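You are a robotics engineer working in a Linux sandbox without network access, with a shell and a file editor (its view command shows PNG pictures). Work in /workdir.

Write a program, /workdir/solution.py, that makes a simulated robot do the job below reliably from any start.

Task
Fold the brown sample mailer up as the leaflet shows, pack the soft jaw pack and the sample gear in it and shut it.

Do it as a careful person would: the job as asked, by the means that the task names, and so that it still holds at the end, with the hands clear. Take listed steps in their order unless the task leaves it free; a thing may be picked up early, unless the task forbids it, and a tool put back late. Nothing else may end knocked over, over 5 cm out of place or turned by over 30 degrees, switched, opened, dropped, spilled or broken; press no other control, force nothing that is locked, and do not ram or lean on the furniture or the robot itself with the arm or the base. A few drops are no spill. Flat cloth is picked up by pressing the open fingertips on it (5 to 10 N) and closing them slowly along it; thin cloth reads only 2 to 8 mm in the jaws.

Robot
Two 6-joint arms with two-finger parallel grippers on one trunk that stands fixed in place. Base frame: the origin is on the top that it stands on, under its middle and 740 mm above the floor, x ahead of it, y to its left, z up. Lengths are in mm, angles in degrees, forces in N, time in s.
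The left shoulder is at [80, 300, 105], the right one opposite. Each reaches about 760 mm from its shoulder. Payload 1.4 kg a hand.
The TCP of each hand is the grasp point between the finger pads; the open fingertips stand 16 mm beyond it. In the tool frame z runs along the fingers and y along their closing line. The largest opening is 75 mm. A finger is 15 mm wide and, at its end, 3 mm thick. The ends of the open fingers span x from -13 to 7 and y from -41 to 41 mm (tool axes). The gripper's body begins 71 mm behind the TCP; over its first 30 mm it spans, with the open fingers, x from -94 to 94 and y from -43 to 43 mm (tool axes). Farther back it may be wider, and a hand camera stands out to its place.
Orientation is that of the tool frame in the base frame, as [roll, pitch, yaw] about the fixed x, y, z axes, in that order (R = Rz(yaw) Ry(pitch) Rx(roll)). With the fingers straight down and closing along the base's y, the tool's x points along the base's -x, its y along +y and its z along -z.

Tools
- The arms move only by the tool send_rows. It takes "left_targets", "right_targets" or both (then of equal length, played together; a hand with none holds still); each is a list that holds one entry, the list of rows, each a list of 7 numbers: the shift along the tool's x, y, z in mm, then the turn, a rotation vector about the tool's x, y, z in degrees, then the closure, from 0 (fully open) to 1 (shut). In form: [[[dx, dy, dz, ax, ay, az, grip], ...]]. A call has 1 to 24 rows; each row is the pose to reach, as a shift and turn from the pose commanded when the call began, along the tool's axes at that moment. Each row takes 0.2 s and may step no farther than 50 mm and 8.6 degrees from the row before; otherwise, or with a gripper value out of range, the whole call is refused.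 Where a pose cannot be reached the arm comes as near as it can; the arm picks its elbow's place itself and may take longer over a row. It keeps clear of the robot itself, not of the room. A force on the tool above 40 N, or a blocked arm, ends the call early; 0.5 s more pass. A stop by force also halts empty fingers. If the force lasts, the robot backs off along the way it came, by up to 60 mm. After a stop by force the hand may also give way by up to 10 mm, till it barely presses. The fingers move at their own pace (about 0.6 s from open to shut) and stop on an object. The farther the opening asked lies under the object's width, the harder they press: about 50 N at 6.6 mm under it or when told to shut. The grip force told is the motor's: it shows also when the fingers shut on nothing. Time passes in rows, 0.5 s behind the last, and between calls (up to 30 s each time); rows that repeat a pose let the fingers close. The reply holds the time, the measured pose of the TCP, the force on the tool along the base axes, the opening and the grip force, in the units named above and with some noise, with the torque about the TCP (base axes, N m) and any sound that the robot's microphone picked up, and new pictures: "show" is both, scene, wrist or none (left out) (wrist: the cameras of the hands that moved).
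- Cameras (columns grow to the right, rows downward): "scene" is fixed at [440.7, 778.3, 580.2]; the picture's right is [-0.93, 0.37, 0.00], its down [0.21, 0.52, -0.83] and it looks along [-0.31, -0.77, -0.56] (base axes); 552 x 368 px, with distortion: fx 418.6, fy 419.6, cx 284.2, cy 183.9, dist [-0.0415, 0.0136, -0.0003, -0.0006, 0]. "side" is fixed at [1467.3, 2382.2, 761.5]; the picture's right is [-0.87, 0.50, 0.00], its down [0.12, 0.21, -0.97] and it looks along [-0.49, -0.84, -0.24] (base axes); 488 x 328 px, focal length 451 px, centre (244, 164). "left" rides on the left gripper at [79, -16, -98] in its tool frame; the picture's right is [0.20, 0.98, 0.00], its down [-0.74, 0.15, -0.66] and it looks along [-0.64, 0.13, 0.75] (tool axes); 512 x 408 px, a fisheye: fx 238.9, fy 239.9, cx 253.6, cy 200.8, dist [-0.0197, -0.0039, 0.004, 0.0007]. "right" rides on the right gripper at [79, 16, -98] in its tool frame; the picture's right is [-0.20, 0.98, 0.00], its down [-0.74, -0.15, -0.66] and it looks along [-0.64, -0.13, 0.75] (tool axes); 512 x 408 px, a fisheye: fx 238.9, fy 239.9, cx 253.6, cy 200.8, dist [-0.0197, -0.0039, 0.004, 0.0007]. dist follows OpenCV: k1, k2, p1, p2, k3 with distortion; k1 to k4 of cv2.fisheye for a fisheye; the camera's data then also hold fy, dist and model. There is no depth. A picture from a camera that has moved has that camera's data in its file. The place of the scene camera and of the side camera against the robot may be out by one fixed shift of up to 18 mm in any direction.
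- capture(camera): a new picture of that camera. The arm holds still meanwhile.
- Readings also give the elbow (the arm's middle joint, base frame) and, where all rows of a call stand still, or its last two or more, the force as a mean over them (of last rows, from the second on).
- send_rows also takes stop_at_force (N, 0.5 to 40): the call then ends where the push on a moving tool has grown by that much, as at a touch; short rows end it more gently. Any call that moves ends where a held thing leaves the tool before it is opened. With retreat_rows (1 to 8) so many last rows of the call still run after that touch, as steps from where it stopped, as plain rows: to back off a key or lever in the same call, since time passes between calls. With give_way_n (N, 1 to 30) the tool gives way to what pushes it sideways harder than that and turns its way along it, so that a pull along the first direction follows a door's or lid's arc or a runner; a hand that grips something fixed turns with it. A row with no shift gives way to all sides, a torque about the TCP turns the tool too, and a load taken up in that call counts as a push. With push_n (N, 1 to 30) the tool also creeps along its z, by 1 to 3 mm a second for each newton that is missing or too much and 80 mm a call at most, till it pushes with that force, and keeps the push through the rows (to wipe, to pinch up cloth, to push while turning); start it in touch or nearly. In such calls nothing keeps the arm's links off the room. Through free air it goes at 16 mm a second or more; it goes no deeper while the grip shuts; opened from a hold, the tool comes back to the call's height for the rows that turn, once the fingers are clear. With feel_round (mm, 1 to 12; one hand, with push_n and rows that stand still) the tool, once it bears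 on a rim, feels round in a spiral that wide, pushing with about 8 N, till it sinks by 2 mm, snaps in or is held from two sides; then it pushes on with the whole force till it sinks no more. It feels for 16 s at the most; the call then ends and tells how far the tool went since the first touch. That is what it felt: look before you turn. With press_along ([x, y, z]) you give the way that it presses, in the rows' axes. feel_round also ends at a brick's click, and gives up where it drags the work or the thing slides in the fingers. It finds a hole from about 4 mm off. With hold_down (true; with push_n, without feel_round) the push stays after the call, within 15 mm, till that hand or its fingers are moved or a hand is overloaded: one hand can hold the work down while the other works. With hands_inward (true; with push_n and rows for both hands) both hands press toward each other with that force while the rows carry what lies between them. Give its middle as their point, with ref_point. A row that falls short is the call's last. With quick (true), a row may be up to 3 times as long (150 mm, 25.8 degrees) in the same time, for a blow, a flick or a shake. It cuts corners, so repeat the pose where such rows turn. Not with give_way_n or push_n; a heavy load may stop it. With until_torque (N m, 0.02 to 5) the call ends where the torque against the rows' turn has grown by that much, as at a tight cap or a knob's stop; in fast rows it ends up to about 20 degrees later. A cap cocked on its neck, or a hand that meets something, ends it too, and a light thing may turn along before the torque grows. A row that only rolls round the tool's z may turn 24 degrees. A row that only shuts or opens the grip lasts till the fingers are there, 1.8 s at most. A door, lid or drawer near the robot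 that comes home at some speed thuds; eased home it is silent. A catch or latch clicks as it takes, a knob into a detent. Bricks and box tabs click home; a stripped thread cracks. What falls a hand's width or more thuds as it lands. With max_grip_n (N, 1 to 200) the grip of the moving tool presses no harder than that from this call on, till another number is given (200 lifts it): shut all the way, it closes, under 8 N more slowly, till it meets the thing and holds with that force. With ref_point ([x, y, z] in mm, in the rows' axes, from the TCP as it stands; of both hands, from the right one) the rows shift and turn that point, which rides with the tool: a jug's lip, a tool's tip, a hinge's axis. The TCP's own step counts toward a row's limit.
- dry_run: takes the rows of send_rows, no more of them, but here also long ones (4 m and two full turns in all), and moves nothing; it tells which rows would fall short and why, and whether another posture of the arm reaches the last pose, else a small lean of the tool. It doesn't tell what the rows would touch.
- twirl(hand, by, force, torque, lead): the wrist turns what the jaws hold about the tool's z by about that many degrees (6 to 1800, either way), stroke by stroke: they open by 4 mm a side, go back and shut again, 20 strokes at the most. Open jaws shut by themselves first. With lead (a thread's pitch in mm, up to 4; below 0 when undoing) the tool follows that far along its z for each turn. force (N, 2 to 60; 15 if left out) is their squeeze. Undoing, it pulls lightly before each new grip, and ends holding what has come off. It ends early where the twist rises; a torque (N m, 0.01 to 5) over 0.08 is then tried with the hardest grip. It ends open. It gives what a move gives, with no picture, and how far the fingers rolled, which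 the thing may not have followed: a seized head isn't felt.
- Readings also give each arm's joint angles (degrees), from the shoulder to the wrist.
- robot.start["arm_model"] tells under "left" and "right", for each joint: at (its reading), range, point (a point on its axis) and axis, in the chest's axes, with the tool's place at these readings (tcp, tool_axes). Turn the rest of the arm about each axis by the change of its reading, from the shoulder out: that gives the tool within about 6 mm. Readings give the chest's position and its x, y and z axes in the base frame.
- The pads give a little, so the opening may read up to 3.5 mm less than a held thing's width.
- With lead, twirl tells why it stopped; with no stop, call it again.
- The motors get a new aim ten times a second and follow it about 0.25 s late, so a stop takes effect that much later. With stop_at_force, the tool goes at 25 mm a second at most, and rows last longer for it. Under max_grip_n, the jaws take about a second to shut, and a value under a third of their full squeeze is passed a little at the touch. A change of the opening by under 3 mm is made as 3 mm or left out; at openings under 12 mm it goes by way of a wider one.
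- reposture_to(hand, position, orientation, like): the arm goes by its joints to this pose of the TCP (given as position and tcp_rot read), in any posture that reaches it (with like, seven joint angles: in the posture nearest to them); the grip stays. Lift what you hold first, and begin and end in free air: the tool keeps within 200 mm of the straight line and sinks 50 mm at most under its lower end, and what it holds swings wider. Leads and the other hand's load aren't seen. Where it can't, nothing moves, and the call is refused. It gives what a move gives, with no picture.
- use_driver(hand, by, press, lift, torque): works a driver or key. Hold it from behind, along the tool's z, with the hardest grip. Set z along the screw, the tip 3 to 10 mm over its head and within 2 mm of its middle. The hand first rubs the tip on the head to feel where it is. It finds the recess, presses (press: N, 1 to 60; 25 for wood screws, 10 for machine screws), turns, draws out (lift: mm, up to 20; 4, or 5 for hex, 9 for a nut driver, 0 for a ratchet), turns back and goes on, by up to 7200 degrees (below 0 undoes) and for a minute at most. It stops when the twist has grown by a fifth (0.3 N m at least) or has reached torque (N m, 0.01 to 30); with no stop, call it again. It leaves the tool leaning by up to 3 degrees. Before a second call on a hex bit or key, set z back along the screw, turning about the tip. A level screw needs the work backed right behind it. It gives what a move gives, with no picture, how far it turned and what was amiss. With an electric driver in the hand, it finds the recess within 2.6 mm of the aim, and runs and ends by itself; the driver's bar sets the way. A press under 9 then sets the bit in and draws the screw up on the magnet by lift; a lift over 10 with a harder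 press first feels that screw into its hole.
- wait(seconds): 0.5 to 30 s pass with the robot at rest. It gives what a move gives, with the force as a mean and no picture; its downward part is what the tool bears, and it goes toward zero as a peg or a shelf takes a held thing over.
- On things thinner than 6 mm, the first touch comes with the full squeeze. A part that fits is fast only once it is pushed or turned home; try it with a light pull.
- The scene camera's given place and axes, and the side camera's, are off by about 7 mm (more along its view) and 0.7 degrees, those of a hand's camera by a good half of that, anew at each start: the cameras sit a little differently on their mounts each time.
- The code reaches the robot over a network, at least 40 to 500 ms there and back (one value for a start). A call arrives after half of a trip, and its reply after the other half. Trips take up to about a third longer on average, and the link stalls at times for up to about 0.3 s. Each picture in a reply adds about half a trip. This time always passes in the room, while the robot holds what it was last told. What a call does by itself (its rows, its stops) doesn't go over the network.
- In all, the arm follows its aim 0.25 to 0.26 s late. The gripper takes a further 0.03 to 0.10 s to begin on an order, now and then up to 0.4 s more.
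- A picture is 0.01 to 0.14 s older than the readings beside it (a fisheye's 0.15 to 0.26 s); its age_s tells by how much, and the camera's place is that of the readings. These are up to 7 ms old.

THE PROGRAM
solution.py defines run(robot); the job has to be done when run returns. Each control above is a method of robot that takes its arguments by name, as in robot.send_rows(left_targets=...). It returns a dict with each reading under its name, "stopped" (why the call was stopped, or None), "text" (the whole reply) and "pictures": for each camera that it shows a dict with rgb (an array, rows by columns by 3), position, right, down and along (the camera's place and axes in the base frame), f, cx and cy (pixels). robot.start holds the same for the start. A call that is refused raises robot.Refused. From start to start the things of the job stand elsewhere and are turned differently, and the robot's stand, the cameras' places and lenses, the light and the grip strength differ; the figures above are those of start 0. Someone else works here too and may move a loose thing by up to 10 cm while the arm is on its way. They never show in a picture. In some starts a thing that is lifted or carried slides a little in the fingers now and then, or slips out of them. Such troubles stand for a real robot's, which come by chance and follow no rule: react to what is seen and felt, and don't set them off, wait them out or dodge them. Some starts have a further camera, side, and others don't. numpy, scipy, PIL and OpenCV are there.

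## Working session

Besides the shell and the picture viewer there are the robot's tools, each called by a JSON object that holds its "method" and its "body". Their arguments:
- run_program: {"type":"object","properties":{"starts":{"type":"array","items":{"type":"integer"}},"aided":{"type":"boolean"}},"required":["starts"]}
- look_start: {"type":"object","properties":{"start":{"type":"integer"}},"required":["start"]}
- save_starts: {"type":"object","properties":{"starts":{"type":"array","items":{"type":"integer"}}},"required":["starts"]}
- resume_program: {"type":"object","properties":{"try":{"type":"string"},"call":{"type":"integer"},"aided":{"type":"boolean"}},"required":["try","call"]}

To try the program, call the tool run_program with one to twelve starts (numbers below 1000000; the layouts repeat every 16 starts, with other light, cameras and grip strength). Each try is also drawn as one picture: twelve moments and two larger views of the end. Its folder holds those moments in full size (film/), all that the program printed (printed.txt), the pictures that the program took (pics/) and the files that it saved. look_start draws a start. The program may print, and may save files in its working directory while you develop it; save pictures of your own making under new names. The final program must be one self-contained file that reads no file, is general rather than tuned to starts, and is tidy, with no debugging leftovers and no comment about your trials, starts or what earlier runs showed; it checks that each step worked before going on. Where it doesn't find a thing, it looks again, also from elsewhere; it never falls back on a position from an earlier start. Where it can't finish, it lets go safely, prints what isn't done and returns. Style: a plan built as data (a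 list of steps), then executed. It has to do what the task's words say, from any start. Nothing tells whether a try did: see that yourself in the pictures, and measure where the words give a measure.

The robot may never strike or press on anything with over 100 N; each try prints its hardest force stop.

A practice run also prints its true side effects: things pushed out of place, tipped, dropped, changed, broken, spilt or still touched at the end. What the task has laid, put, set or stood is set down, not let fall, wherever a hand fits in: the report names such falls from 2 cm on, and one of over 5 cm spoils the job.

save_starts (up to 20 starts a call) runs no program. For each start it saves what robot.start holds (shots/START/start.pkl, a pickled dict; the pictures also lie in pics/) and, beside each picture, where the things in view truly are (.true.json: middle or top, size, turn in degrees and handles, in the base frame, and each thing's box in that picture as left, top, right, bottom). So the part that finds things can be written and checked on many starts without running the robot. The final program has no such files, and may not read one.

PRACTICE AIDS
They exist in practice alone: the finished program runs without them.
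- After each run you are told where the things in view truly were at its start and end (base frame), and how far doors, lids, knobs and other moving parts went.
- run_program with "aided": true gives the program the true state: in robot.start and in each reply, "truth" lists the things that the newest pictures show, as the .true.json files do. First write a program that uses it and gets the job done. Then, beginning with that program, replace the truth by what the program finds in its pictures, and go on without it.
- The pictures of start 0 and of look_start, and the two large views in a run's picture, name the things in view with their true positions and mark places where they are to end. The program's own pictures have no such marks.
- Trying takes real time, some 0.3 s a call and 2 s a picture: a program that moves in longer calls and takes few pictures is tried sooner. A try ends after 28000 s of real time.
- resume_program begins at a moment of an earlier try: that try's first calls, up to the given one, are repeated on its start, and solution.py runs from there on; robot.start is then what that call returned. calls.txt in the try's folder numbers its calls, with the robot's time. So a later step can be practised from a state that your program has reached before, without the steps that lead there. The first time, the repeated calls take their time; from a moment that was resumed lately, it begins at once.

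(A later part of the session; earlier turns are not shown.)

```bash
cd /workdir; cat src/rig.py src/dbg.py
```

```text
import re
from collections import namedtuple

STIFFNESS = np.array([80, 80, 80, 10, 10, 10.0])
LONGEST_LEAD = 92
FRICTION = np.array([0.2, 0.4, 0.4, 0.3, 0.3, 0.35])

# In the mailer's frame: the pose of the point between the fingertips, the opening, the force (N) and the torque (N m) to press with.
Aim = namedtuple("Aim", "T width load", defaults=[np.zeros((2, 3))])


class Trouble(Exception):
    pass


def between(A, B, t):
    turn = Rot.from_matrix(A[:3, :3].T @ B[:3, :3]).as_rotvec()
    return pose(A[:3, :3] @ Rot.from_rotvec(turn * t).as_matrix(), A[:3, 3] + (B[:3, 3] - A[:3, 3]) * t)


def apart(A, B):
    d = difference(A, B)
    return np.linalg.norm(d[:3]), np.linalg.norm(d[3:])


def hand(p, yaw, ahead=0.0, aside=0.0):
    """Fingertips at p, the camera looking along yaw; the fingers lean ahead, then to their left."""
    return pose(rot(Z, yaw) @ rot(X, aside) @ rot(Y, 180 - ahead), p)


def pressing(aim, force, at=None):
    """The aim with a further force, which acts at a point or else between the fingertips."""
    lever = np.zeros(3) if at is None else np.asarray(at) - aim.T[:3, 3]
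    return aim._replace(load=aim.load + [force, np.cross(lever, force) / 1000])


def shifted(aim, by):
    return aim._replace(T=pose(p=by) @ aim.T)


class Rig:
    """Moves the fingertips to true places in the mailer's frame, and keeps the belief up to date."""

    heard = ""

    def __init__(self, robot):
        self.robot, self.last = robot, dict(robot.start)
        self.belief = Belief({s: inv(self.reading(s)) @ Cam(robot.start["pictures"][s]).T for s in SIDES})
        self.width = {s: self.last[s + "_gripper_width"] for s in SIDES}
        self.sent, self.goal, self.load, self.drag = {}, {}, {}, {}
        for s in SIDES:
            self.reset(s)

    def call(self, name, **args):
        reply = getattr(self.robot, name)(**args)
        self.last.update(reply)
        self.heard += " ".join(line for line in reply["text"].split("\n") if line.startswith("heard"))
        return reply

    def reading(self, s):
        return from_rpy(self.last[s + "_position"], self.last[s + "_tcp_rot"])

    def joints(self, s):
        return ik(s, self.reading(s))

    def tips(self, s):
        """Where the point between the fingertips is now, in the mailer's frame."""
        return inv(self.belief.mailer()) @ self.belief.tool(s, self.joints(s)) @ TIP

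    def reset(self, s):
        """Makes the pose that the arm is in its commanded pose."""
        self.sent[s], self.goal[s] = self.reading(s), self.joints(s)
        self.load[s], self.drag[s] = np.zeros((2, 3)), np.zeros(6)
        self.call("reposture_to", hand=s, position=self.sent[s][:3, 3].tolist(), orientation=rpy(self.sent[s]).tolist())

    def solve(self, s, T):
        q = self.belief.joints(s, self.belief.mailer() @ T @ inv(TIP))
        if q is None or (q < LO).any() or (q > HI).any():
            raise Trouble(f"the {s} hand cannot reach {T[:3, 3].round()} {q}")
        return q

    def choose(self, ways):
        """The key of the way, given as aims for each hand, that keeps farthest from the joints' limits."""
        def margin(key):
            try:
                q = np.array([self.solve(s, aim.T) for s, aims in ways[key].items() for aim in aims])
            except Trouble:
                return -99
            return np.minimum(q - LO - (0, 50, 20, 0, 15, 0), HI - q - (0, 0, 20, 0, 15, 0)).min()

        return max(ways, key=margin)

    def aim(self, s):
        M = self.belief.mailer()
        return Aim(inv(M) @ self.belief.tool(s, self.goal[s]) @ TIP, self.width[s], self.load[s] @ M[:3, :3])

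    def move(self, paths, mm=25, deg=6, by_joints=False, **options):
        """Plays a list of aims for each hand, in step with each other, at so many mm and degrees a row."""
        rows = {s: [] for s in paths}
        here = {s: self.aim(s) for s in paths}
        for k in range(max(len(p) for p in paths.values())):
            there = {s: p[min(k, len(p) - 1)] for s, p in paths.items()}
            spans = np.array([apart(here[s].T, there[s].T) for s in paths]) / (mm, deg)
            pushes = [np.linalg.norm(here[s].load - there[s].load) / 5 for s in paths]
            count = int(np.ceil(max(spans.max() * (1.3 if by_joints else 1), *pushes, 0.5)))
            for s in paths:
                a, b = here[s], there[s]
                qa, qb = self.solve(s, a.T), self.solve(s, b.T)
                for t in np.arange(1, count + 1) / count:
                    q = qa + (qb - qa) * t if by_joints else self.solve(s, between(a.T, b.T, t))
                    load = (a.load + (b.load - a.load) * t) @ self.belief.mailer()[:3, :3].T
                    rows[s].append((self.command(s, q, load), b.width))
            here = there
        return self.send(rows, **options)

    def command(self, s, q, load):
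        """The pose to command so that the soft joints come to q while the fingertips press with that load."""
        self.drag[s] = np.clip(self.drag[s] + (q - self.goal[s]) / 0.5, -1, 1)
        self.goal[s], self.load[s] = q, load
        J = jacobian(s, q, (fk(s, q) @ TIP)[:3, 3])
        lead = J.T @ np.r_[load[0] / 1000, load[1]] / STIFFNESS
        lead /= max(1, np.linalg.norm(J[:3] @ lead) / LONGEST_LEAD)
        return fk(s, np.clip(q + np.degrees(lead) + FRICTION * self.drag[s], LO + 0.5, HI - 0.5))

    def send(self, rows, **options):
        steps, before = {s: [] for s in rows}, dict(self.sent)
        for k in range(len(next(iter(rows.values())))):
            count = int(np.ceil(max(max(np.divide(apart(before[s], rows[s][k][0]), (140, 25) if options.get("quick") else (48, 8.4))) for s in rows) + 1e-6))
            for s in rows:
                T, width = rows[s][k]
                steps[s] += [(between(before[s], T, t), width) for t in np.arange(1, count + 1) / count]
                before[s] = T
        for k in range(0, len(next(iter(steps.values()))), 24):
            targets = {}
            for s, part in steps.items():
                part = part[k:k + 24]
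                targets[s + "_targets"] = [[[*difference(self.sent[s], T).tolist(), float(np.clip(1 - w / 75, 0, 1))] for T, w in part]]
                self.sent[s], self.width[s] = part[-1]
            reply = self.call("send_rows", **targets, **options)
            slipped = re.match(r"stopped in row (\d+).*left the tool", reply["stopped"] or "")
            if slipped:
                left = {s: part[k + int(slipped[1]) - 1:] for s, part in steps.items()}
                left = {s: left.get(s) or [(self.sent[s], self.width[s])] * len(next(iter(left.values()))) for s in SIDES}
                self.sent = {s: self.reading(s) for s in SIDES}
                return self.send(left)
            if reply["stopped"] or "out of reach" in reply["text"]:
                for s in SIDES:
                    self.reset(s)
                raise Trouble(reply["stopped"] or [line for line in reply["text"].split("\n") if "out of reach" in line][0])

    def grip(self, s, width, rows=2, **options):
        self.send({s: [(self.sent[s], width)] * rows}, **options)

    def picture(self, s):
        return View(self.call("capture", camera=s)["pictures"][s])

    def look(self, s, fingertips=False):
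        view, width = self.picture(s), self.last[s + "_gripper_width"]
        if fingertips:
            pixels = find_fingertips(view, self.belief.mount(s), width)
            if pixels is not None:
                self.belief.see_fingertips(s, view, pixels, width)
        fit = self.belief.fit(s, self.joints(s), view)
        if fit["score"] > 0.4:
            self.belief.accept(fit)
        return fit
import pickle, copy, os
np.set_printoptions(precision=1, suppress=True, linewidth=200)
LOG = []
MARKS = {}
TRUE = {}
SWAP = {"left": "right", "right": "left"}


def my_name(n):
    n = n.replace("brown sample mailer", "").strip()
    if not n: return "M"
    w = [SWAP.get(x, x) for x in n.split() if x != "wall"]
    if "wing" in w: w = [x for x in w if x != "lid"]
    if "tuck" in w: w = ["tuck"]
    return " ".join(w)


def short(n):
    return n if " " not in n else "".join(w[0] for w in n.split())


class Probe(Rig):
    tag = ""

    def call(self, name, **args):
        reply = Rig.call(self, name, **args)
        self.n = getattr(self, "n", 0) + 1
        self.truth(reply)
        for l in reply["text"].split("\n"):
            if any(w in l for w in ("sound", "click", "thud", "stopped", "microphone", "heard")): print(self.n, "!", l[:110])
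        LOG.append(dict(n=self.n, tag=self.tag, name=name, d={k: v for k, v in reply.items() if k != "arm_model"}, x=self.belief.x.copy(),
                        P=self.belief.P.copy() if reply.get("pictures") else None, sent=dict(self.sent), goal=dict(self.goal), width=dict(self.width), load=dict(self.load), drag=dict(self.drag), mounts=self.belief.mounts))
        return reply

    def truth(self, reply):
        t = reply.get("truth") or []
        if isinstance(t, dict): t = t.get("things", t)
        if reply.get("pictures"):
            self.fresh = {my_name(x["name"]): x for x in t}
            TRUE.update(self.fresh)

    def folds(self, least=1.5):
        F = getattr(self, "fresh", {}); told = self.__dict__.setdefault("told", {})
        m = F.get("M"); o = []
        if m:
            v = (*map(int, m["centre"][:2]), int((m["yaw"] - 90) % 360), m["tilt"])
            if told.get("M") != v: o.append(f"M{v}")
            told["M"] = v
        for n in FOLDS:
            if n in F and abs(F[n]["now"] - told.get(n, 0)) >= least:
                told[n] = F[n]["now"]; o.append(f"{short(n)}={told[n]:.0f}")
        return " ".join(o)

    def cheat(self):
        for n in FOLDS:
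            if n in self.fresh: self.belief.expect(n, self.fresh[n]["now"], 0.7)

    def relook(self, s):
        """takes the place from the truth roughly, then looks"""
        self.picture(s); self.cheat(); m = self.fresh["M"]; old = self.belief.x[Belief.PLACE].copy()
        self.belief.x[Belief.PLACE] = (*m["centre"][:2], old[2] + (m["yaw"] - 90 - old[2] + 90) % 180 - 90); self.belief.shake(2, 1)
        f = self.look(s); self.say(f"expected {old} seen {self.belief.x[Belief.PLACE]} score {f['score']:.2f}")

    def say(self, tag, s=None):
        o = f"{self.n} {tag}: "
        if s:
            T = self.tips(s); A = self.aim(s).T
            v = lambda a: ",".join(f"{x:.0f}" for x in a)
            o += f"{s[0]}({v(T[:3, 3])}) e({v(T[:3, 3] - A[:3, 3])}) w{self.last[s + '_gripper_width']}/{self.last[s + '_grasp_force']:.0f} F({v(np.array(self.last[s + '_contact_force']) @ self.belief.mailer()[:3, :3])}) "
        snd = [l for l in self.last["text"].split("\n") if "sound" in l or "click" in l]
        print(o + self.folds())

    def save(self):
        pickle.dump(LOG, open("log.pkl", "wb"))
        pickle.dump(MARKS, open("marks.pkl", "wb"))

    def mark(self, name):
        state = {k: v for k, v in self.__dict__.items() if k not in ("robot", "belief", "last")}
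        MARKS[name] = copy.deepcopy((state, self.belief.__dict__, {k: v for k, v in self.last.items() if k != "pictures"}))
        print("mark", name, self.n)

    @classmethod
    def resume(cls, robot, run, name):
        import glob
        state, belief, last = pickle.load(open(glob.glob(f"/workdir/runs/{run}*/marks.pkl")[0], "rb"))[name]
        r = cls.__new__(cls)
        r.__dict__.update(state); r.robot, r.last = robot, last
        r.belief = Belief.__new__(Belief); r.belief.__dict__.update(belief)
        return r

    @classmethod
    def resume_at(cls, robot, run, n):
        import glob
        L = [l for l in pickle.load(open(glob.glob(f"/workdir/runs/{run}*/log.pkl")[0], "rb")) if l["n"] <= n]
        r = cls.__new__(cls); r.robot, r.last, r.n = robot, {}, n
        for l in L: r.last.update(l["d"])
        l = L[-1]; r.belief = Belief(l["mounts"]); r.belief.x = l["x"]; r.belief.P = [l["P"] for l in L if l["P"] is not None][-1]
        r.sent, r.goal = l["sent"], l["goal"]
        r.width = l.get("width") or {s: 0 for s in SIDES}
        r.load = l.get("load") or {s: np.zeros((2, 3)) for s in SIDES}; r.drag = l.get("drag") or {s: np.zeros(6) for s in SIDES}
        return r

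    def begin(self):
        self.truth(self.robot.start)
        m = TRUE["M"]
        self.belief.x[Belief.PLACE] = (*m["centre"][:2], m["yaw"] - 90)

    def calibrate(self):
        for k, (x, y, z, yaw, ahead, aside) in enumerate([(30, 170, 90, 80, 15, 0), (80, 150, 70, 115, 20, 15), (-10, 160, 70, 55, 10, -20), (60, 150, 60, 90, 25, 0)]):
            M = self.belief.mailer()
            self.move({s: [Aim(inv(M) @ hand((255 + x, 0.6 * M[1, 3] + g * y, z), -g * yaw, ahead, g * aside), 75)] for s, g in SIGN.items()}, mm=40, deg=8, by_joints=True)
            for s in SIDES:
                f = self.look(s, k in (0, 3))
                if k == 3: print("cal", s, round(f["score"], 2), f["x"][:6])
```

```bash
cd /workdir; cat src/ops.py
```

```text
def place_at(x, y, yaw):
    return pose(rot(Z, yaw), (x, y, 0))


def raised(aim, z):
    return shifted(aim, (0, 0, z))


def backed(aim, by):
    """The aim drawn back along the fingers."""
    return Aim(aim.T @ pose(p=(0, 0, -by)), aim.width)


def spoke(deg):
    return np.array([np.cos(np.radians(deg)), 0, np.sin(np.radians(deg))])


def park(rig, *sides):
    rig.move({s: [Aim(inv(rig.belief.mailer()) @ hand((300, 310 * SIGN[s], 120), -30 * SIGN[s], 10), rig.width[s])] for s in sides}, 40, 8, by_joints=True)


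def hold(rig, s, aim, force=16):
    rig.move({s: [raised(aim, 25)]}, 35, 8, by_joints=True)
    rig.move({s: [raised(aim, 4), aim, pressing(aim, (0, 0, -force))]}, mm=10)


def let_go(rig, s, z=50):
    aim = Aim(rig.aim(s).T, rig.width[s])
    rig.move({s: [aim, raised(aim, 6), raised(aim, z)]})


def carry(rig, stops, sides=SIDES):
    """Takes the standing front wall between the fingers and slides the mailer through these places."""
    M, rest = rig.belief.mailer(), rig.belief.angles()["front"]

    def grasp(g, y, wall=90, width=0):
        return mirrored(Aim(hand((57, y, 1.5) + 36 * spoke(wall), 90, 8, 90 - wall), width), g)

    def path(*grip):
        return [Aim(inv(M) @ place_at(*p) @ grasp(*grip).T, 0) for p in stops]

    s, *grip = rig.choose({(s, g, y): {s: [grasp(g, y)] + path(g, y)} for s in sides for g in (1, -1) for y in (-35, 35)})
    print(s, grip)
    park(rig, OTHER[s])
    around = grasp(*grip, rest, 30)
    rig.move({s: [backed(around, 60)]}, 35, 8, by_joints=True)
    rig.move({s: [around]}, max_grip_n=15)
    rig.move({s: [grasp(*grip, rest)] * 4 + [grasp(*grip)]})
    rig.say("gripped", s)
    rig.move({s: path(*grip)}, 20, 6)
    rig.belief.x[Belief.PLACE] = stops[-1]
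    rig.belief.shake(3, 2)
    rig.move({s: [grasp(*grip, 80)] + [grasp(*grip, 80, 30)] * 3 + [backed(grasp(*grip, 80, 30), 60)]})
    return s


Pinch = namedtuple("Pinch", "edge length way ahead", defaults=[0])


def pinch(P, angle, width, down=0, lift=0, inward=0, low=0, out=0):
    """P.edge lies on a flap's edge, x outward. One fingertip is at that edge, the other in the flap's crease."""
    F = P.edge @ pose(p=(out - P.length, 0, CARD)) @ pose(rot(Y, np.degrees((CARD + low) / P.length) - angle))
    aim = pressing(Aim(F @ hand((P.length / 2, 0, P.ahead / 12), 90 * P.way, P.ahead), width), -down * Z, F[:3, 3])
    return pressing(aim, F[:3, 2] * lift - F[:3, 0] * inward, moved(F, X * P.length))


def pinch_up(rig, s, P, angle, spare=0):
    """Squeezes a flap between its edge and its crease, and holds it tilted up until it keeps a bend."""
    wide, shut = P.length + spare, P.length - 15
    rig.move({s: [raised(pinch(P, 12, wide), 35)]}, 35, 8, by_joints=True)
    rig.look(s)
    rig.move({s: [raised(pinch(P, 0, wide, out=5), 8)]}, mm=15, max_grip_n=11)
    rig.move({s: [pinch(P, 0, wide, low=1.5, out=5), pinch(P, 0, wide, 0, -2, 0, 1.5, 5), pinch(P, 0, wide, 0, -2, 1.2, 1.5, -6)]}, mm=4)
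    P = P._replace(edge=P.edge @ pose(p=(inv(P.edge) @ rig.tips(s))[:3, 3] * (1, 1, 0) + X * wide / 2))
    rig.move({s: [pinch(P, 0, wide, 5, -2, 2, 1), pinch(P, 0, wide, 14, -2, 2, 0.5)] + [pinch(P, 0, shut, 14, -2, 2, 0.5)] * 4})
    o = f"pinch {rig.last[s + '_gripper_width']}/{rig.last[s + '_grasp_force']}"
    rig.move({s: [pinch(P, a, shut, 14, a / 20, 2) for a in (angle / 2, angle)]}, 60, 5, max_grip_n=13)
    rig.call("wait", seconds=4)
    held = rig.last[s + "_gripper_width"] > shut + 4
    o += f" {rig.last[s + '_gripper_width']}/{rig.last[s + '_grasp_force']}"
    free = pinch(P, angle, 75)
    rig.move({s: [pinch(P, angle, shut, 8), pressing(free, -3 * Z), free, raised(free, 5), raised(pinch(P, angle - 10, 75), 45)]})
    rig.picture(s); rig.cheat(); rig.say(o)
    rig.belief.shake(3, 1)
    return held


def lift_front(rig):
    ways = {(s, y, way): Pinch(pose(p=(117.5, y, 0)), 60, way) for s in SIDES for y in (-70, -35, 35, 70) for way in (1, -1)}
    key = rig.choose({key: {key[0]: [pinch(P, angle, 60) for angle in (0, 38)]} for key, P in ways.items()})
    print(key)
    park(rig, OTHER[key[0]])
    any(pinch_up(rig, key[0], ways[key], 38, spare) for spare in (0, 1.5, -1, 0))
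    return key[0]


def raise_front(rig, top=136):
    rest = rig.belief.angles()["front"]

    def push(g, angle, bearing=True):
        p = (57, -50, 1.5) + np.interp(angle, [60, 110], [60, 54]) * spoke(angle) + 1.5 * spoke(angle - 90)
        p[2] -= np.interp(angle, [60, 110], [10, -2])
        aim = Aim(hand(p, 90, np.interp(angle, [60, 130], [28, 20])) @ pose(p=(0, 37.5, 0)), 75)
        force = (0.1 + (angle - rest) / 35) * spoke(angle + 90) - np.interp(angle, [20, 55], [4.5, 0]) * spoke(angle)
        return mirrored(pressing(aim, force * bearing, p), g)

    holder = Aim(hand((-45, 62, 3), -90, 30), 75)
    s = rig.choose({s: {s: [push(-SIGN[s], a) for a in (20, 90, top)], OTHER[s]: [mirrored(holder, -SIGN[s])]} for s in SIDES})
    g = -SIGN[s]
    print(s)
    park(rig, OTHER[s])
    rig.move({s: [shifted(push(g, rest - 3, False), (15, 0, 50))]}, 35, 8, by_joints=True)
    rig.look(s)
    hold(rig, OTHER[s], mirrored(holder, g), 18)
    rig.move({s: [shifted(push(g, rest - 3, False), (12, 0, 0))]}, mm=20)
    rig.move({s: [push(g, a) for a in (rest, *np.arange(rest, top, 10), top)]}, mm=10)
    rig.call("wait", seconds=5)
    rig.picture(s); rig.say("held", s)
    back = [push(g, a, False) for a in np.arange(top, 65, -12)]
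    rig.move({s: back + [shifted(back[-1], (12, 0, 0)), shifted(back[-1], (12, 0, 45))]}, mm=20)
    let_go(rig, OTHER[s], 70)
    rig.belief.expect("front", 78, 5)
    rig.picture(s); rig.say("free"); rig.cheat()
    rig.belief.shake(3, 2)
    return s


def raise_back(rig, top=152, y=-55):
    def push(angle, bearing=True):
        lean = 90 - np.interp(angle, [47, 70, 90, 138], [14, 26, 38, 52])
        aim = touch({"back": angle}, "back", (np.interp(angle, [47, 90], [-111, -106]), y), (-90, 0, lean), rests={"back": 0} if bearing else None)
        return pressing(aim, spoke(-66) * np.interp(angle, [130, top], [0, 25]) * bearing)

    def rod(x, z, slope):
        return Aim(hand((x, y, z), -90, 0, 90 - slope), 0)

    rig.move({"right": [rod(-300, 50, 45)]}, 35, 8, by_joints=True)
    rig.look("right")
    hold(rig, "left", Aim(hand((18, y, 3), -90, 0, -27), 0))
    rig.move({"right": [rod(-296, 8, 36), rod(-288, 3, 36), rod(-268, 3, 36)]}, 12)
    rig.move({"right": [rod(-258, 35, 25), rod(-238, 70, 16)]}, 12)
    rig.move({"right": [rod(-190, 70, 14), rod(-150, 58, 13), rod(-115, 46, 13)]}, 15)
    rig.picture("right"); rig.say("entered", "right")
    rig.move({"right": [push(a) for a in np.linspace(47, 90, 5)]}, mm=10)
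    rig.picture("right"); rig.say("90", "right")
    rig.move({"right": [push(a) for a in (*np.linspace(90, 130, 5), top)]}, mm=10)
    rig.picture("right"); rig.say("squashed", "right")
    rig.call("wait", seconds=5)
    rig.picture("right"); rig.say("held", "right")
    back = [push(a, False) for a in np.linspace(top, 72, 6)]
    rig.move({"right": back + [shifted(back[-1], (-60, 0, 20)), rod(-220, 120, 60)]}, mm=20)
    let_go(rig, "left", 70)
    rig.belief.expect("back", 85, 5)
    rig.picture("right"); rig.say("free"); rig.cheat()
    rig.belief.shake(3, 2)


def worker(g):
    """With the front wall towards the robot: the hand on the mailer's side g."""
    return "right" if g > 0 else "left"


def side_name(g):
    return "left" if g > 0 else "right"


EAR_TOP = 135


def ear_push(wall, upright, rest, angle, bearing=True, gap=0.0):
    start, end = {"front": ((88, 312, -5, -24), (78, 312, 41, -36)), "back": ((-92, 153, -9, 48), (-80, 153, 30, 28))}[wall]
    x, *turn = np.add(start, np.subtract(end, start) * max(angle, 0) / EAR_TOP)
    name, upright = f"left {wall} ear", upright + np.interp(angle, [0, 45, 90, EAR_TOP], [0, 7, 3, -4]) * bearing
    return touch({wall: upright, name: angle}, name, (x, 138), turn, rests={name: rest} if bearing else None, gap=gap)


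def fold_ear(rig, g, wall):
    s, name, upright = worker(g), f"{side_name(g)} {wall} ear", rig.belief.angles()[wall]

    def push(*args):
        return mirrored(ear_push(wall, upright, rest, *args), g)

    rest = rig.belief.angles()[name]
    behind = push(rest, False, 13)
    rig.move({s: [raised(backed(behind, 30), 55)]}, 35, 8, by_joints=True)
    rig.move({s: [behind]})
    rig.move({s: [push(a) for a in np.linspace(rest, EAR_TOP, 11)]}, mm=12)
    rig.call("wait", seconds=4)
    free = push(65, False, 6)
    rig.move({s: [push(110, False), push(85, False), free, raised(backed(free, 30), 45)]})
    rig.belief.expect(name, 80, 6)
    rig.picture(s); rig.say("free"); rig.cheat()


def hold_base(rig, g):
    """The hand that isn't on side g presses the base down."""
    holder = mirrored(Aim(hand((6, -29, 3), 90, 33, 5), 0), g)
    rig.move({worker(-g): [shifted(holder, (10, -50 * g, 110))]}, 35, 8, by_joints=True)
    rig.look(worker(-g))
    hold(rig, worker(-g), holder)


def release_base(rig, g):
    let_go(rig, worker(-g), 40)
    rig.move({worker(-g): [shifted(rig.aim(worker(-g)), (10, -50 * g, 70))]})


def fold_ears(rig, g):
    park(rig, worker(g))
    hold_base(rig, g)
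    for wall in ("back", "front"):
        fold_ear(rig, g, wall)
    release_base(rig, g)


def lift_side(rig, g):
    s = worker(g)
    park(rig, OTHER[s])
    P = Pinch(pose(rot(Z, 90 * g), (36, 225.7 * g, 0)), 57, g, 10)
    any(pinch_up(rig, s, P, 33, spare) for spare in (0, 1.5, -1, 0))
    rig.belief.expect(side_name(g) + " inner", 14, 3)


# The leading fingertip's y and z, the hand's lean, the opening, and the force along y and z.
ROLL = np.array([(242, 5, 52, 0, 0, 0), (210, 3, 52, 0, 0, 0), (190, 50, 55, 0, 0, 0.3), (150, 86, 55, 45, -0.2, 0), (112, 96, 55, 58, -0.4, -0.2),
                 (85, 95, 52, 60, -0.5, -0.4), (62, 86, 43, 60, -0.4, -0.9), (50, 55, 17, 56, -0.2, -1.5), (72, 30, 0, 30, -0.6, -1.5), (90, 26, 0, 10, -1, -1)])


def roll(u):
    y, z, lean, width, *force = (np.interp(u, range(len(ROLL)), column) for column in ROLL.T)
    T = pose(rot(X, -lean), (np.interp(u, [1, 4, 9], [15, 29, 18]), y, z)) @ hand((0, 0, 0), 180, np.interp(u, [1, 4, 9], [0, 12, 35])) @ pose(p=(0, -width / 2, 0))
    return pressing(Aim(T, width), (0, *force))


def hold_front(rig, g, lean=82):
    """The hand that isn't on side g takes the front wall and presses it down; gives the aims that set it upright."""
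    s, rest = worker(-g), rig.belief.angles()["front"]

    def grasp(wall, width=0, down=0):
        aim = Aim(pose(rot(Y, 90 - wall), (57, -55, 1.5)) @ hand((0, 0, 34), 90, 35), width)
        return mirrored(pressing(aim, (0, 0, -down), (57, -45, 0)), g)

    rig.move({s: [backed(grasp(rest, 30), 60)]}, 35, 8, by_joints=True)
    rig.look(s)
    rig.move({s: [grasp(rest, 30)]}, max_grip_n=40)
    rig.move({s: [grasp(rest)] * 4 + [grasp(lean), grasp(lean, 0, 12)]})
    rig.picture(s); rig.say("front held", s)
    return [grasp(91, 0, 12)]


def release(rig, s, width=30):
    aim = Aim(rig.aim(s).T, rig.width[s])
    free = aim._replace(width=width)
    rig.move({s: [aim, free, free, free, backed(free, 65)]})


def roll_side(rig, g, upright):
    s, last = worker(g), len(ROLL) - 1
    rig.move({s: [mirrored(raised(roll(0), 50), g)]}, 35, 8, by_joints=True, max_grip_n=15)
    rig.move({s: [mirrored(roll(0), g)]})
    for k in range(1, len(ROLL)):
        rig.move({s: [mirrored(roll(u), g) for u in np.linspace(k - 1, k, 5)[1:]]}, mm=12)
        if k == 5: rig.move({OTHER[s]: upright}, mm=6)
        if k > 2: rig.picture(s); rig.say(f"roll {k}", s)
    shut = Aim(mirrored(roll(last), g).T, 0)
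    for _ in range(3):
        rig.heard = ""
        rig.move({s: [shut] * 5}, max_grip_n=50)
        rig.picture(s); rig.say("squeezed", s)
        rig.move({s: [shut] * 3 + [pressing(shifted(shut, (-4, 0, -6)), (0, 0, -9))] * 3}, max_grip_n=8)
        rig.picture(s); rig.say("pushed", s)
        if "click" in rig.heard:
            break
    release(rig, s, 60)
    for part in ("outer", "top", "inner", "front ear", "back ear"):
        rig.belief.expect(f"{side_name(g)} {part}", 90, 2)
    top = mirrored(Aim(hand((5, 93.5, 65), 270, 25), 0), g)
    rig.move({s: [raised(top, 15)]}, 35, 8)
    rig.move({s: [top, pressing(top, (0, 0, -16))]}, mm=8)
    rig.picture(s); rig.say("pressed", s)
    let_go(rig, s)
    release(rig, worker(-g))
    rig.picture(s); rig.say("free"); rig.cheat()


def right_back(rig, g):
    """Takes the back ear on side g, and sets the back wall upright by it."""
    s, angles = worker(g), rig.belief.angles()
    rest, ear = angles["back"], angles[f"{side_name(g)} back ear"]

    def grasp(wall, width=0, down=0):
        T = pose(rot(Y, wall - 90), (-57, 95, 1.5)) @ pose(rot(Z, -ear)) @ hand((0, 30, 38), 270, 45)
        return mirrored(pressing(Aim(T, width), (0, 0, -down)), g)

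    rig.move({s: [raised(grasp(rest, 30), 60)]}, 35, 8, by_joints=True)
    rig.look(s)
    rig.move({s: [grasp(rest, 30)]}, max_grip_n=30)
    rig.move({s: [grasp(rest)] * 4 + [grasp(rest / 2 + 45, 0, 2), grasp(92, 0, 6), grasp(92, 0, 6), grasp(93, 0, 1)]}, mm=6)
    rig.belief.expect("back", 89, 2)
    rig.picture(s); rig.say("back held", s)
    release(rig, s)
    rig.picture(s); rig.say("free"); rig.cheat()
```

```bash
cd /workdir; cat src/ops2.py; ls src; cat src/e21.py
```

```text
def stow(rig, s, x, y, yaw, size, goal):
    def over(z, width):
        return Aim(inv(rig.belief.mailer()) @ hand((x, y, z), yaw, 28), width)

    def inside(z, width):
        return Aim(hand((*goal, z), 180, 28), width)

    rig.move({s: [over(90, 75)]}, 35, 8, by_joints=True)
    rig.picture(s)
    rig.move({s: [over(30, 75), over(6, 75)]}, 15, max_grip_n=25)
    rig.move({s: [over(6, 0)] * 5 + [over(30, 0)]}, 12)
    rig.picture(s); rig.say("lifted", s)
    rig.move({s: [over(88, 0)]})
    rig.move({s: [inside(88, 0)]}, 30, 7)
    rig.picture(s); rig.say("above", s)
    rig.move({s: [inside(20, 0)]}, 15)
    rig.move({s: [inside(8, 0), pressing(inside(8, 0), -2 * Z)]}, 6)
    rig.picture(s); rig.say("down", s)
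    rig.move({s: [inside(9, size + 12)] * 3 + [backed(inside(9, size + 12), 30), inside(110, size + 12)]}, 15)
    rig.picture(s); rig.say("out", s)


def lid_frame(angle):
    """On the lid's crease, with z along the lid and x towards its inner side."""
    return pose(rot(Y, angle), (-57, 0, 63))


def hold_lid(rig, g):
    """The hand that isn't on side g takes the lid by its top and presses the box down through it."""
    s, rest = worker(-g), rig.belief.angles()["lid"]

    def grasp(lid, width=0, down=0, ahead=0):
        F = lid_frame(lid)
        T = pose(rot(Y, -8), moved(F, (ahead, -50, 98))) @ hand((0, 0, 0), 90, 52)
        return mirrored(pressing(Aim(T, width), -down * F[:3, 2]), g)

    around = grasp(rest, 50, ahead=3)
    rig.move({s: [backed(around, 70)]}, 35, 8, by_joints=True)
    rig.look(s)
    rig.move({s: [around]}, max_grip_n=50)
    rig.move({s: [grasp(rest)] * 4 + [grasp(-10), grasp(-10, 0, 6)]})
    rig.picture(s); rig.say("lid held", s)


def fold_wing(rig, g):
    s, F = worker(g), lid_frame(-10)

    def push(angle, width=70, bearing=True, radius=32):
        way = np.roll(spoke(angle), 1)[[0, 1, 2]]
        way = np.array([np.sin(np.radians(angle)), np.cos(np.radians(angle)), 0])
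        p = (0, 87, 70) + radius * way
        aim = Aim(F @ hand(p, np.interp(angle, [45, 135], [250, 264]), 63) @ pose(p=(0, -width / 2, 0)), width)
        force = F[:3, :3] @ np.cross(way, Z) * np.interp(angle, [0, 135], [0.3, 3.3]) * bearing
        return mirrored(pressing(aim, force, moved(F, p)), g)

    behind = push(-35, 50, False, 44)
    rig.move({s: [shifted(behind, (0, 70 * g, 20))]}, 35, 8, by_joints=True)
    rig.move({s: [shifted(behind, (0, 40 * g, 0)), behind]})
    rig.picture(s); rig.say("behind", s)
    for part in ((-10, 20, 45), (60, 75, 90), (105, 120, 135)):
        rig.move({s: [push(a) for a in part]}, mm=10)
        rig.picture(s); rig.say(f"wing {part[-1]}", s)
    rig.move({s: [push(140, 45), push(148, 30, False)] + [push(155, 17, False)] * 2}, mm=10)
    rig.call("wait", seconds=4)
    rig.picture(s); rig.say("held", s)
    free = push(80, 70, False)
    rig.move({s: [push(135, 45, False), push(110, 70, False), free, shifted(free, (0, 50 * g, 10))]}, mm=15)
    rig.picture(s); rig.say("free", s)


def hold_side(rig, g):
    s = worker(-g)
    holder = mirrored(Aim(hand((-10, -93.5, 65), 172, 10, -40), 0), g)
    rig.move({s: [backed(holder, 70)]}, 35, 8, by_joints=True)
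    rig.look(s)
    hold(rig, s, holder, 18)
    rig.say("holder", s)


def bend_tuck(rig, g):
    s, angles = worker(g), rig.belief.angles()

    def grasp(lid, tuck, width=0, torque=0):
        F = lid_frame(lid) @ pose(rot(Y, tuck), (0, 0, 109.5))
        return mirrored(Aim(F @ hand((0, 12, 24), 270, 45), width, np.array([(0, 0, 0), (0, torque, 0)])), g)

    around = grasp(angles["lid"] - 4, angles["tuck"] + 18, 50)
    rig.move({s: [shifted(around, (0, 105 * g, 0))]}, 35, 8, by_joints=True)
    rig.look(s)
    rig.move({s: [around]}, max_grip_n=40)
    rig.move({s: [around._replace(width=0)] * 4 + [grasp(-25, 50, 0, 0.1), grasp(-30, 80, 0, 0.15), grasp(-32, 108, 0, 0.2)]})
    rig.call("wait", seconds=4)
    rig.picture(s); rig.say("bent", s)
    rig.move({s: [grasp(-28, 85), grasp(-24, 65)]})
    release(rig, s, 40)
    rig.picture(s); rig.say("free", s); rig.cheat()


# The angles of lid and tuck, how far up the lid the rear fingertip bears, the hand's tilt to the front, the opening, and the push on each.
SHUT = np.array([(-20, 61, 92, -2, 70, 0, 0), (10, 61, 94, -8, 75, 0.8, 0), (44, 61, 94, -12, 75, 1.3, 0), (46, 61, 86, -9, 56, 1.4, 0), (48, 88, 84, 10, 45, 0.6, 2.4),
                 (52, 111, 84, 30, 36, 1.8, 4.1), (62, 111, 84, 39, 36.5, 2, 4.1), (69, 106, 84, 42, 38.5, 1.8, 3.5), (74, 100, 86, 30, 60, 3, 0), (88, 90, 92, 5, 70, 4, 0), (90, 90, 92, 5, 70, 12, 0)])


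def shut_lid(rig, g):
    s, rest = worker(g), rig.belief.angles()["lid"]

    def push(u, gap=0.0):
        lid, tuck, up, tilt, width, on_lid, on_tuck = (np.interp(u, range(len(SHUT)), column) for column in SHUT.T)
        F = lid_frame(np.interp(u, [0, 1], [rest, lid]))
        p = moved(F, (-1.5 - gap, np.interp(u, [1, 2], [45, 5]), up))
        T = pose(rot(Y, tilt), p) @ hand((width / 2, 0, 3), 270, np.interp(u, [1, 2], [55, 35]))
        return mirrored(pressing(Aim(T, width), on_lid * spoke(-lid) + on_tuck * spoke(-lid - tuck)), g)

    rig.move({s: [shifted(rig.aim(s), (0, 70 * g, -20)), shifted(push(0, 15), (0, 85 * g, 0))]}, 35, 8, by_joints=True)
    rig.move({s: [push(0, 15)]}, max_grip_n=20)
    trim = np.zeros(3)
    for k in range(1, len(SHUT)):
        rig.move({s: [shifted(push(u), trim) for u in np.linspace(k - 1, k, 4)[1:]]}, mm=12)
        rig.picture(s); rig.say(f"lid {k} {trim}", s)
        if k == 5:
            trim = push(k).T[:3, 3] - rig.tips(s)[:3, 3]
    rig.call("wait", seconds=5)
    rig.picture(s); rig.say("pressed", s)
    let_go(rig, s, 120)
    let_go(rig, OTHER[s])
    rig.picture(s); rig.say("free", s); rig.cheat()
    park(rig, "left", "right")
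    rig.call("wait", seconds=20)
    rig.picture(s); rig.say("free", s)


def shift_item(rig, s, a, b, ahead=0):
    def over(at, z, width):
        return Aim(inv(rig.belief.mailer()) @ hand((*at[:2], z), at[2], ahead), width)

    rig.move({s: [over(a, 90, 75)]}, 35, 8, by_joints=True)
    rig.picture(s)
    rig.move({s: [over(a, 30, 75), over(a, 5, 75)]}, 15, max_grip_n=25)
    rig.move({s: [over(a, 5, 0)] * 5 + [over(a, 15, 0)]}, 12)
    rig.move({s: [over(b, 15, 0), over(b, 4, 0)]}, 15)
    rig.move({s: [over(b, 5, 75)] * 3 + [over(b, 90, 75)]})
    rig.picture(s); rig.say("shifted", s)
belief.py
cam.py
dbg.py
dev.py
e1.py
e10.py
e11.py
e12.py
e13.py
e14.py
e15.py
e16.py
e17.py
e18.py
e19.py
e2.py
e20.py
e21.py
e3.py
e4.py
e5.py
e6.py
e7.py
e8.py
e9.py
kin.py
model.py
ops.py
ops2.py
prim.py
rig.py
touch.py
track.py
track_old.py
def run(robot):
    r = Probe.resume(robot, "055", "tuck")
    try:
        shut_lid(r, 1)
    finally:
        r.save()
```

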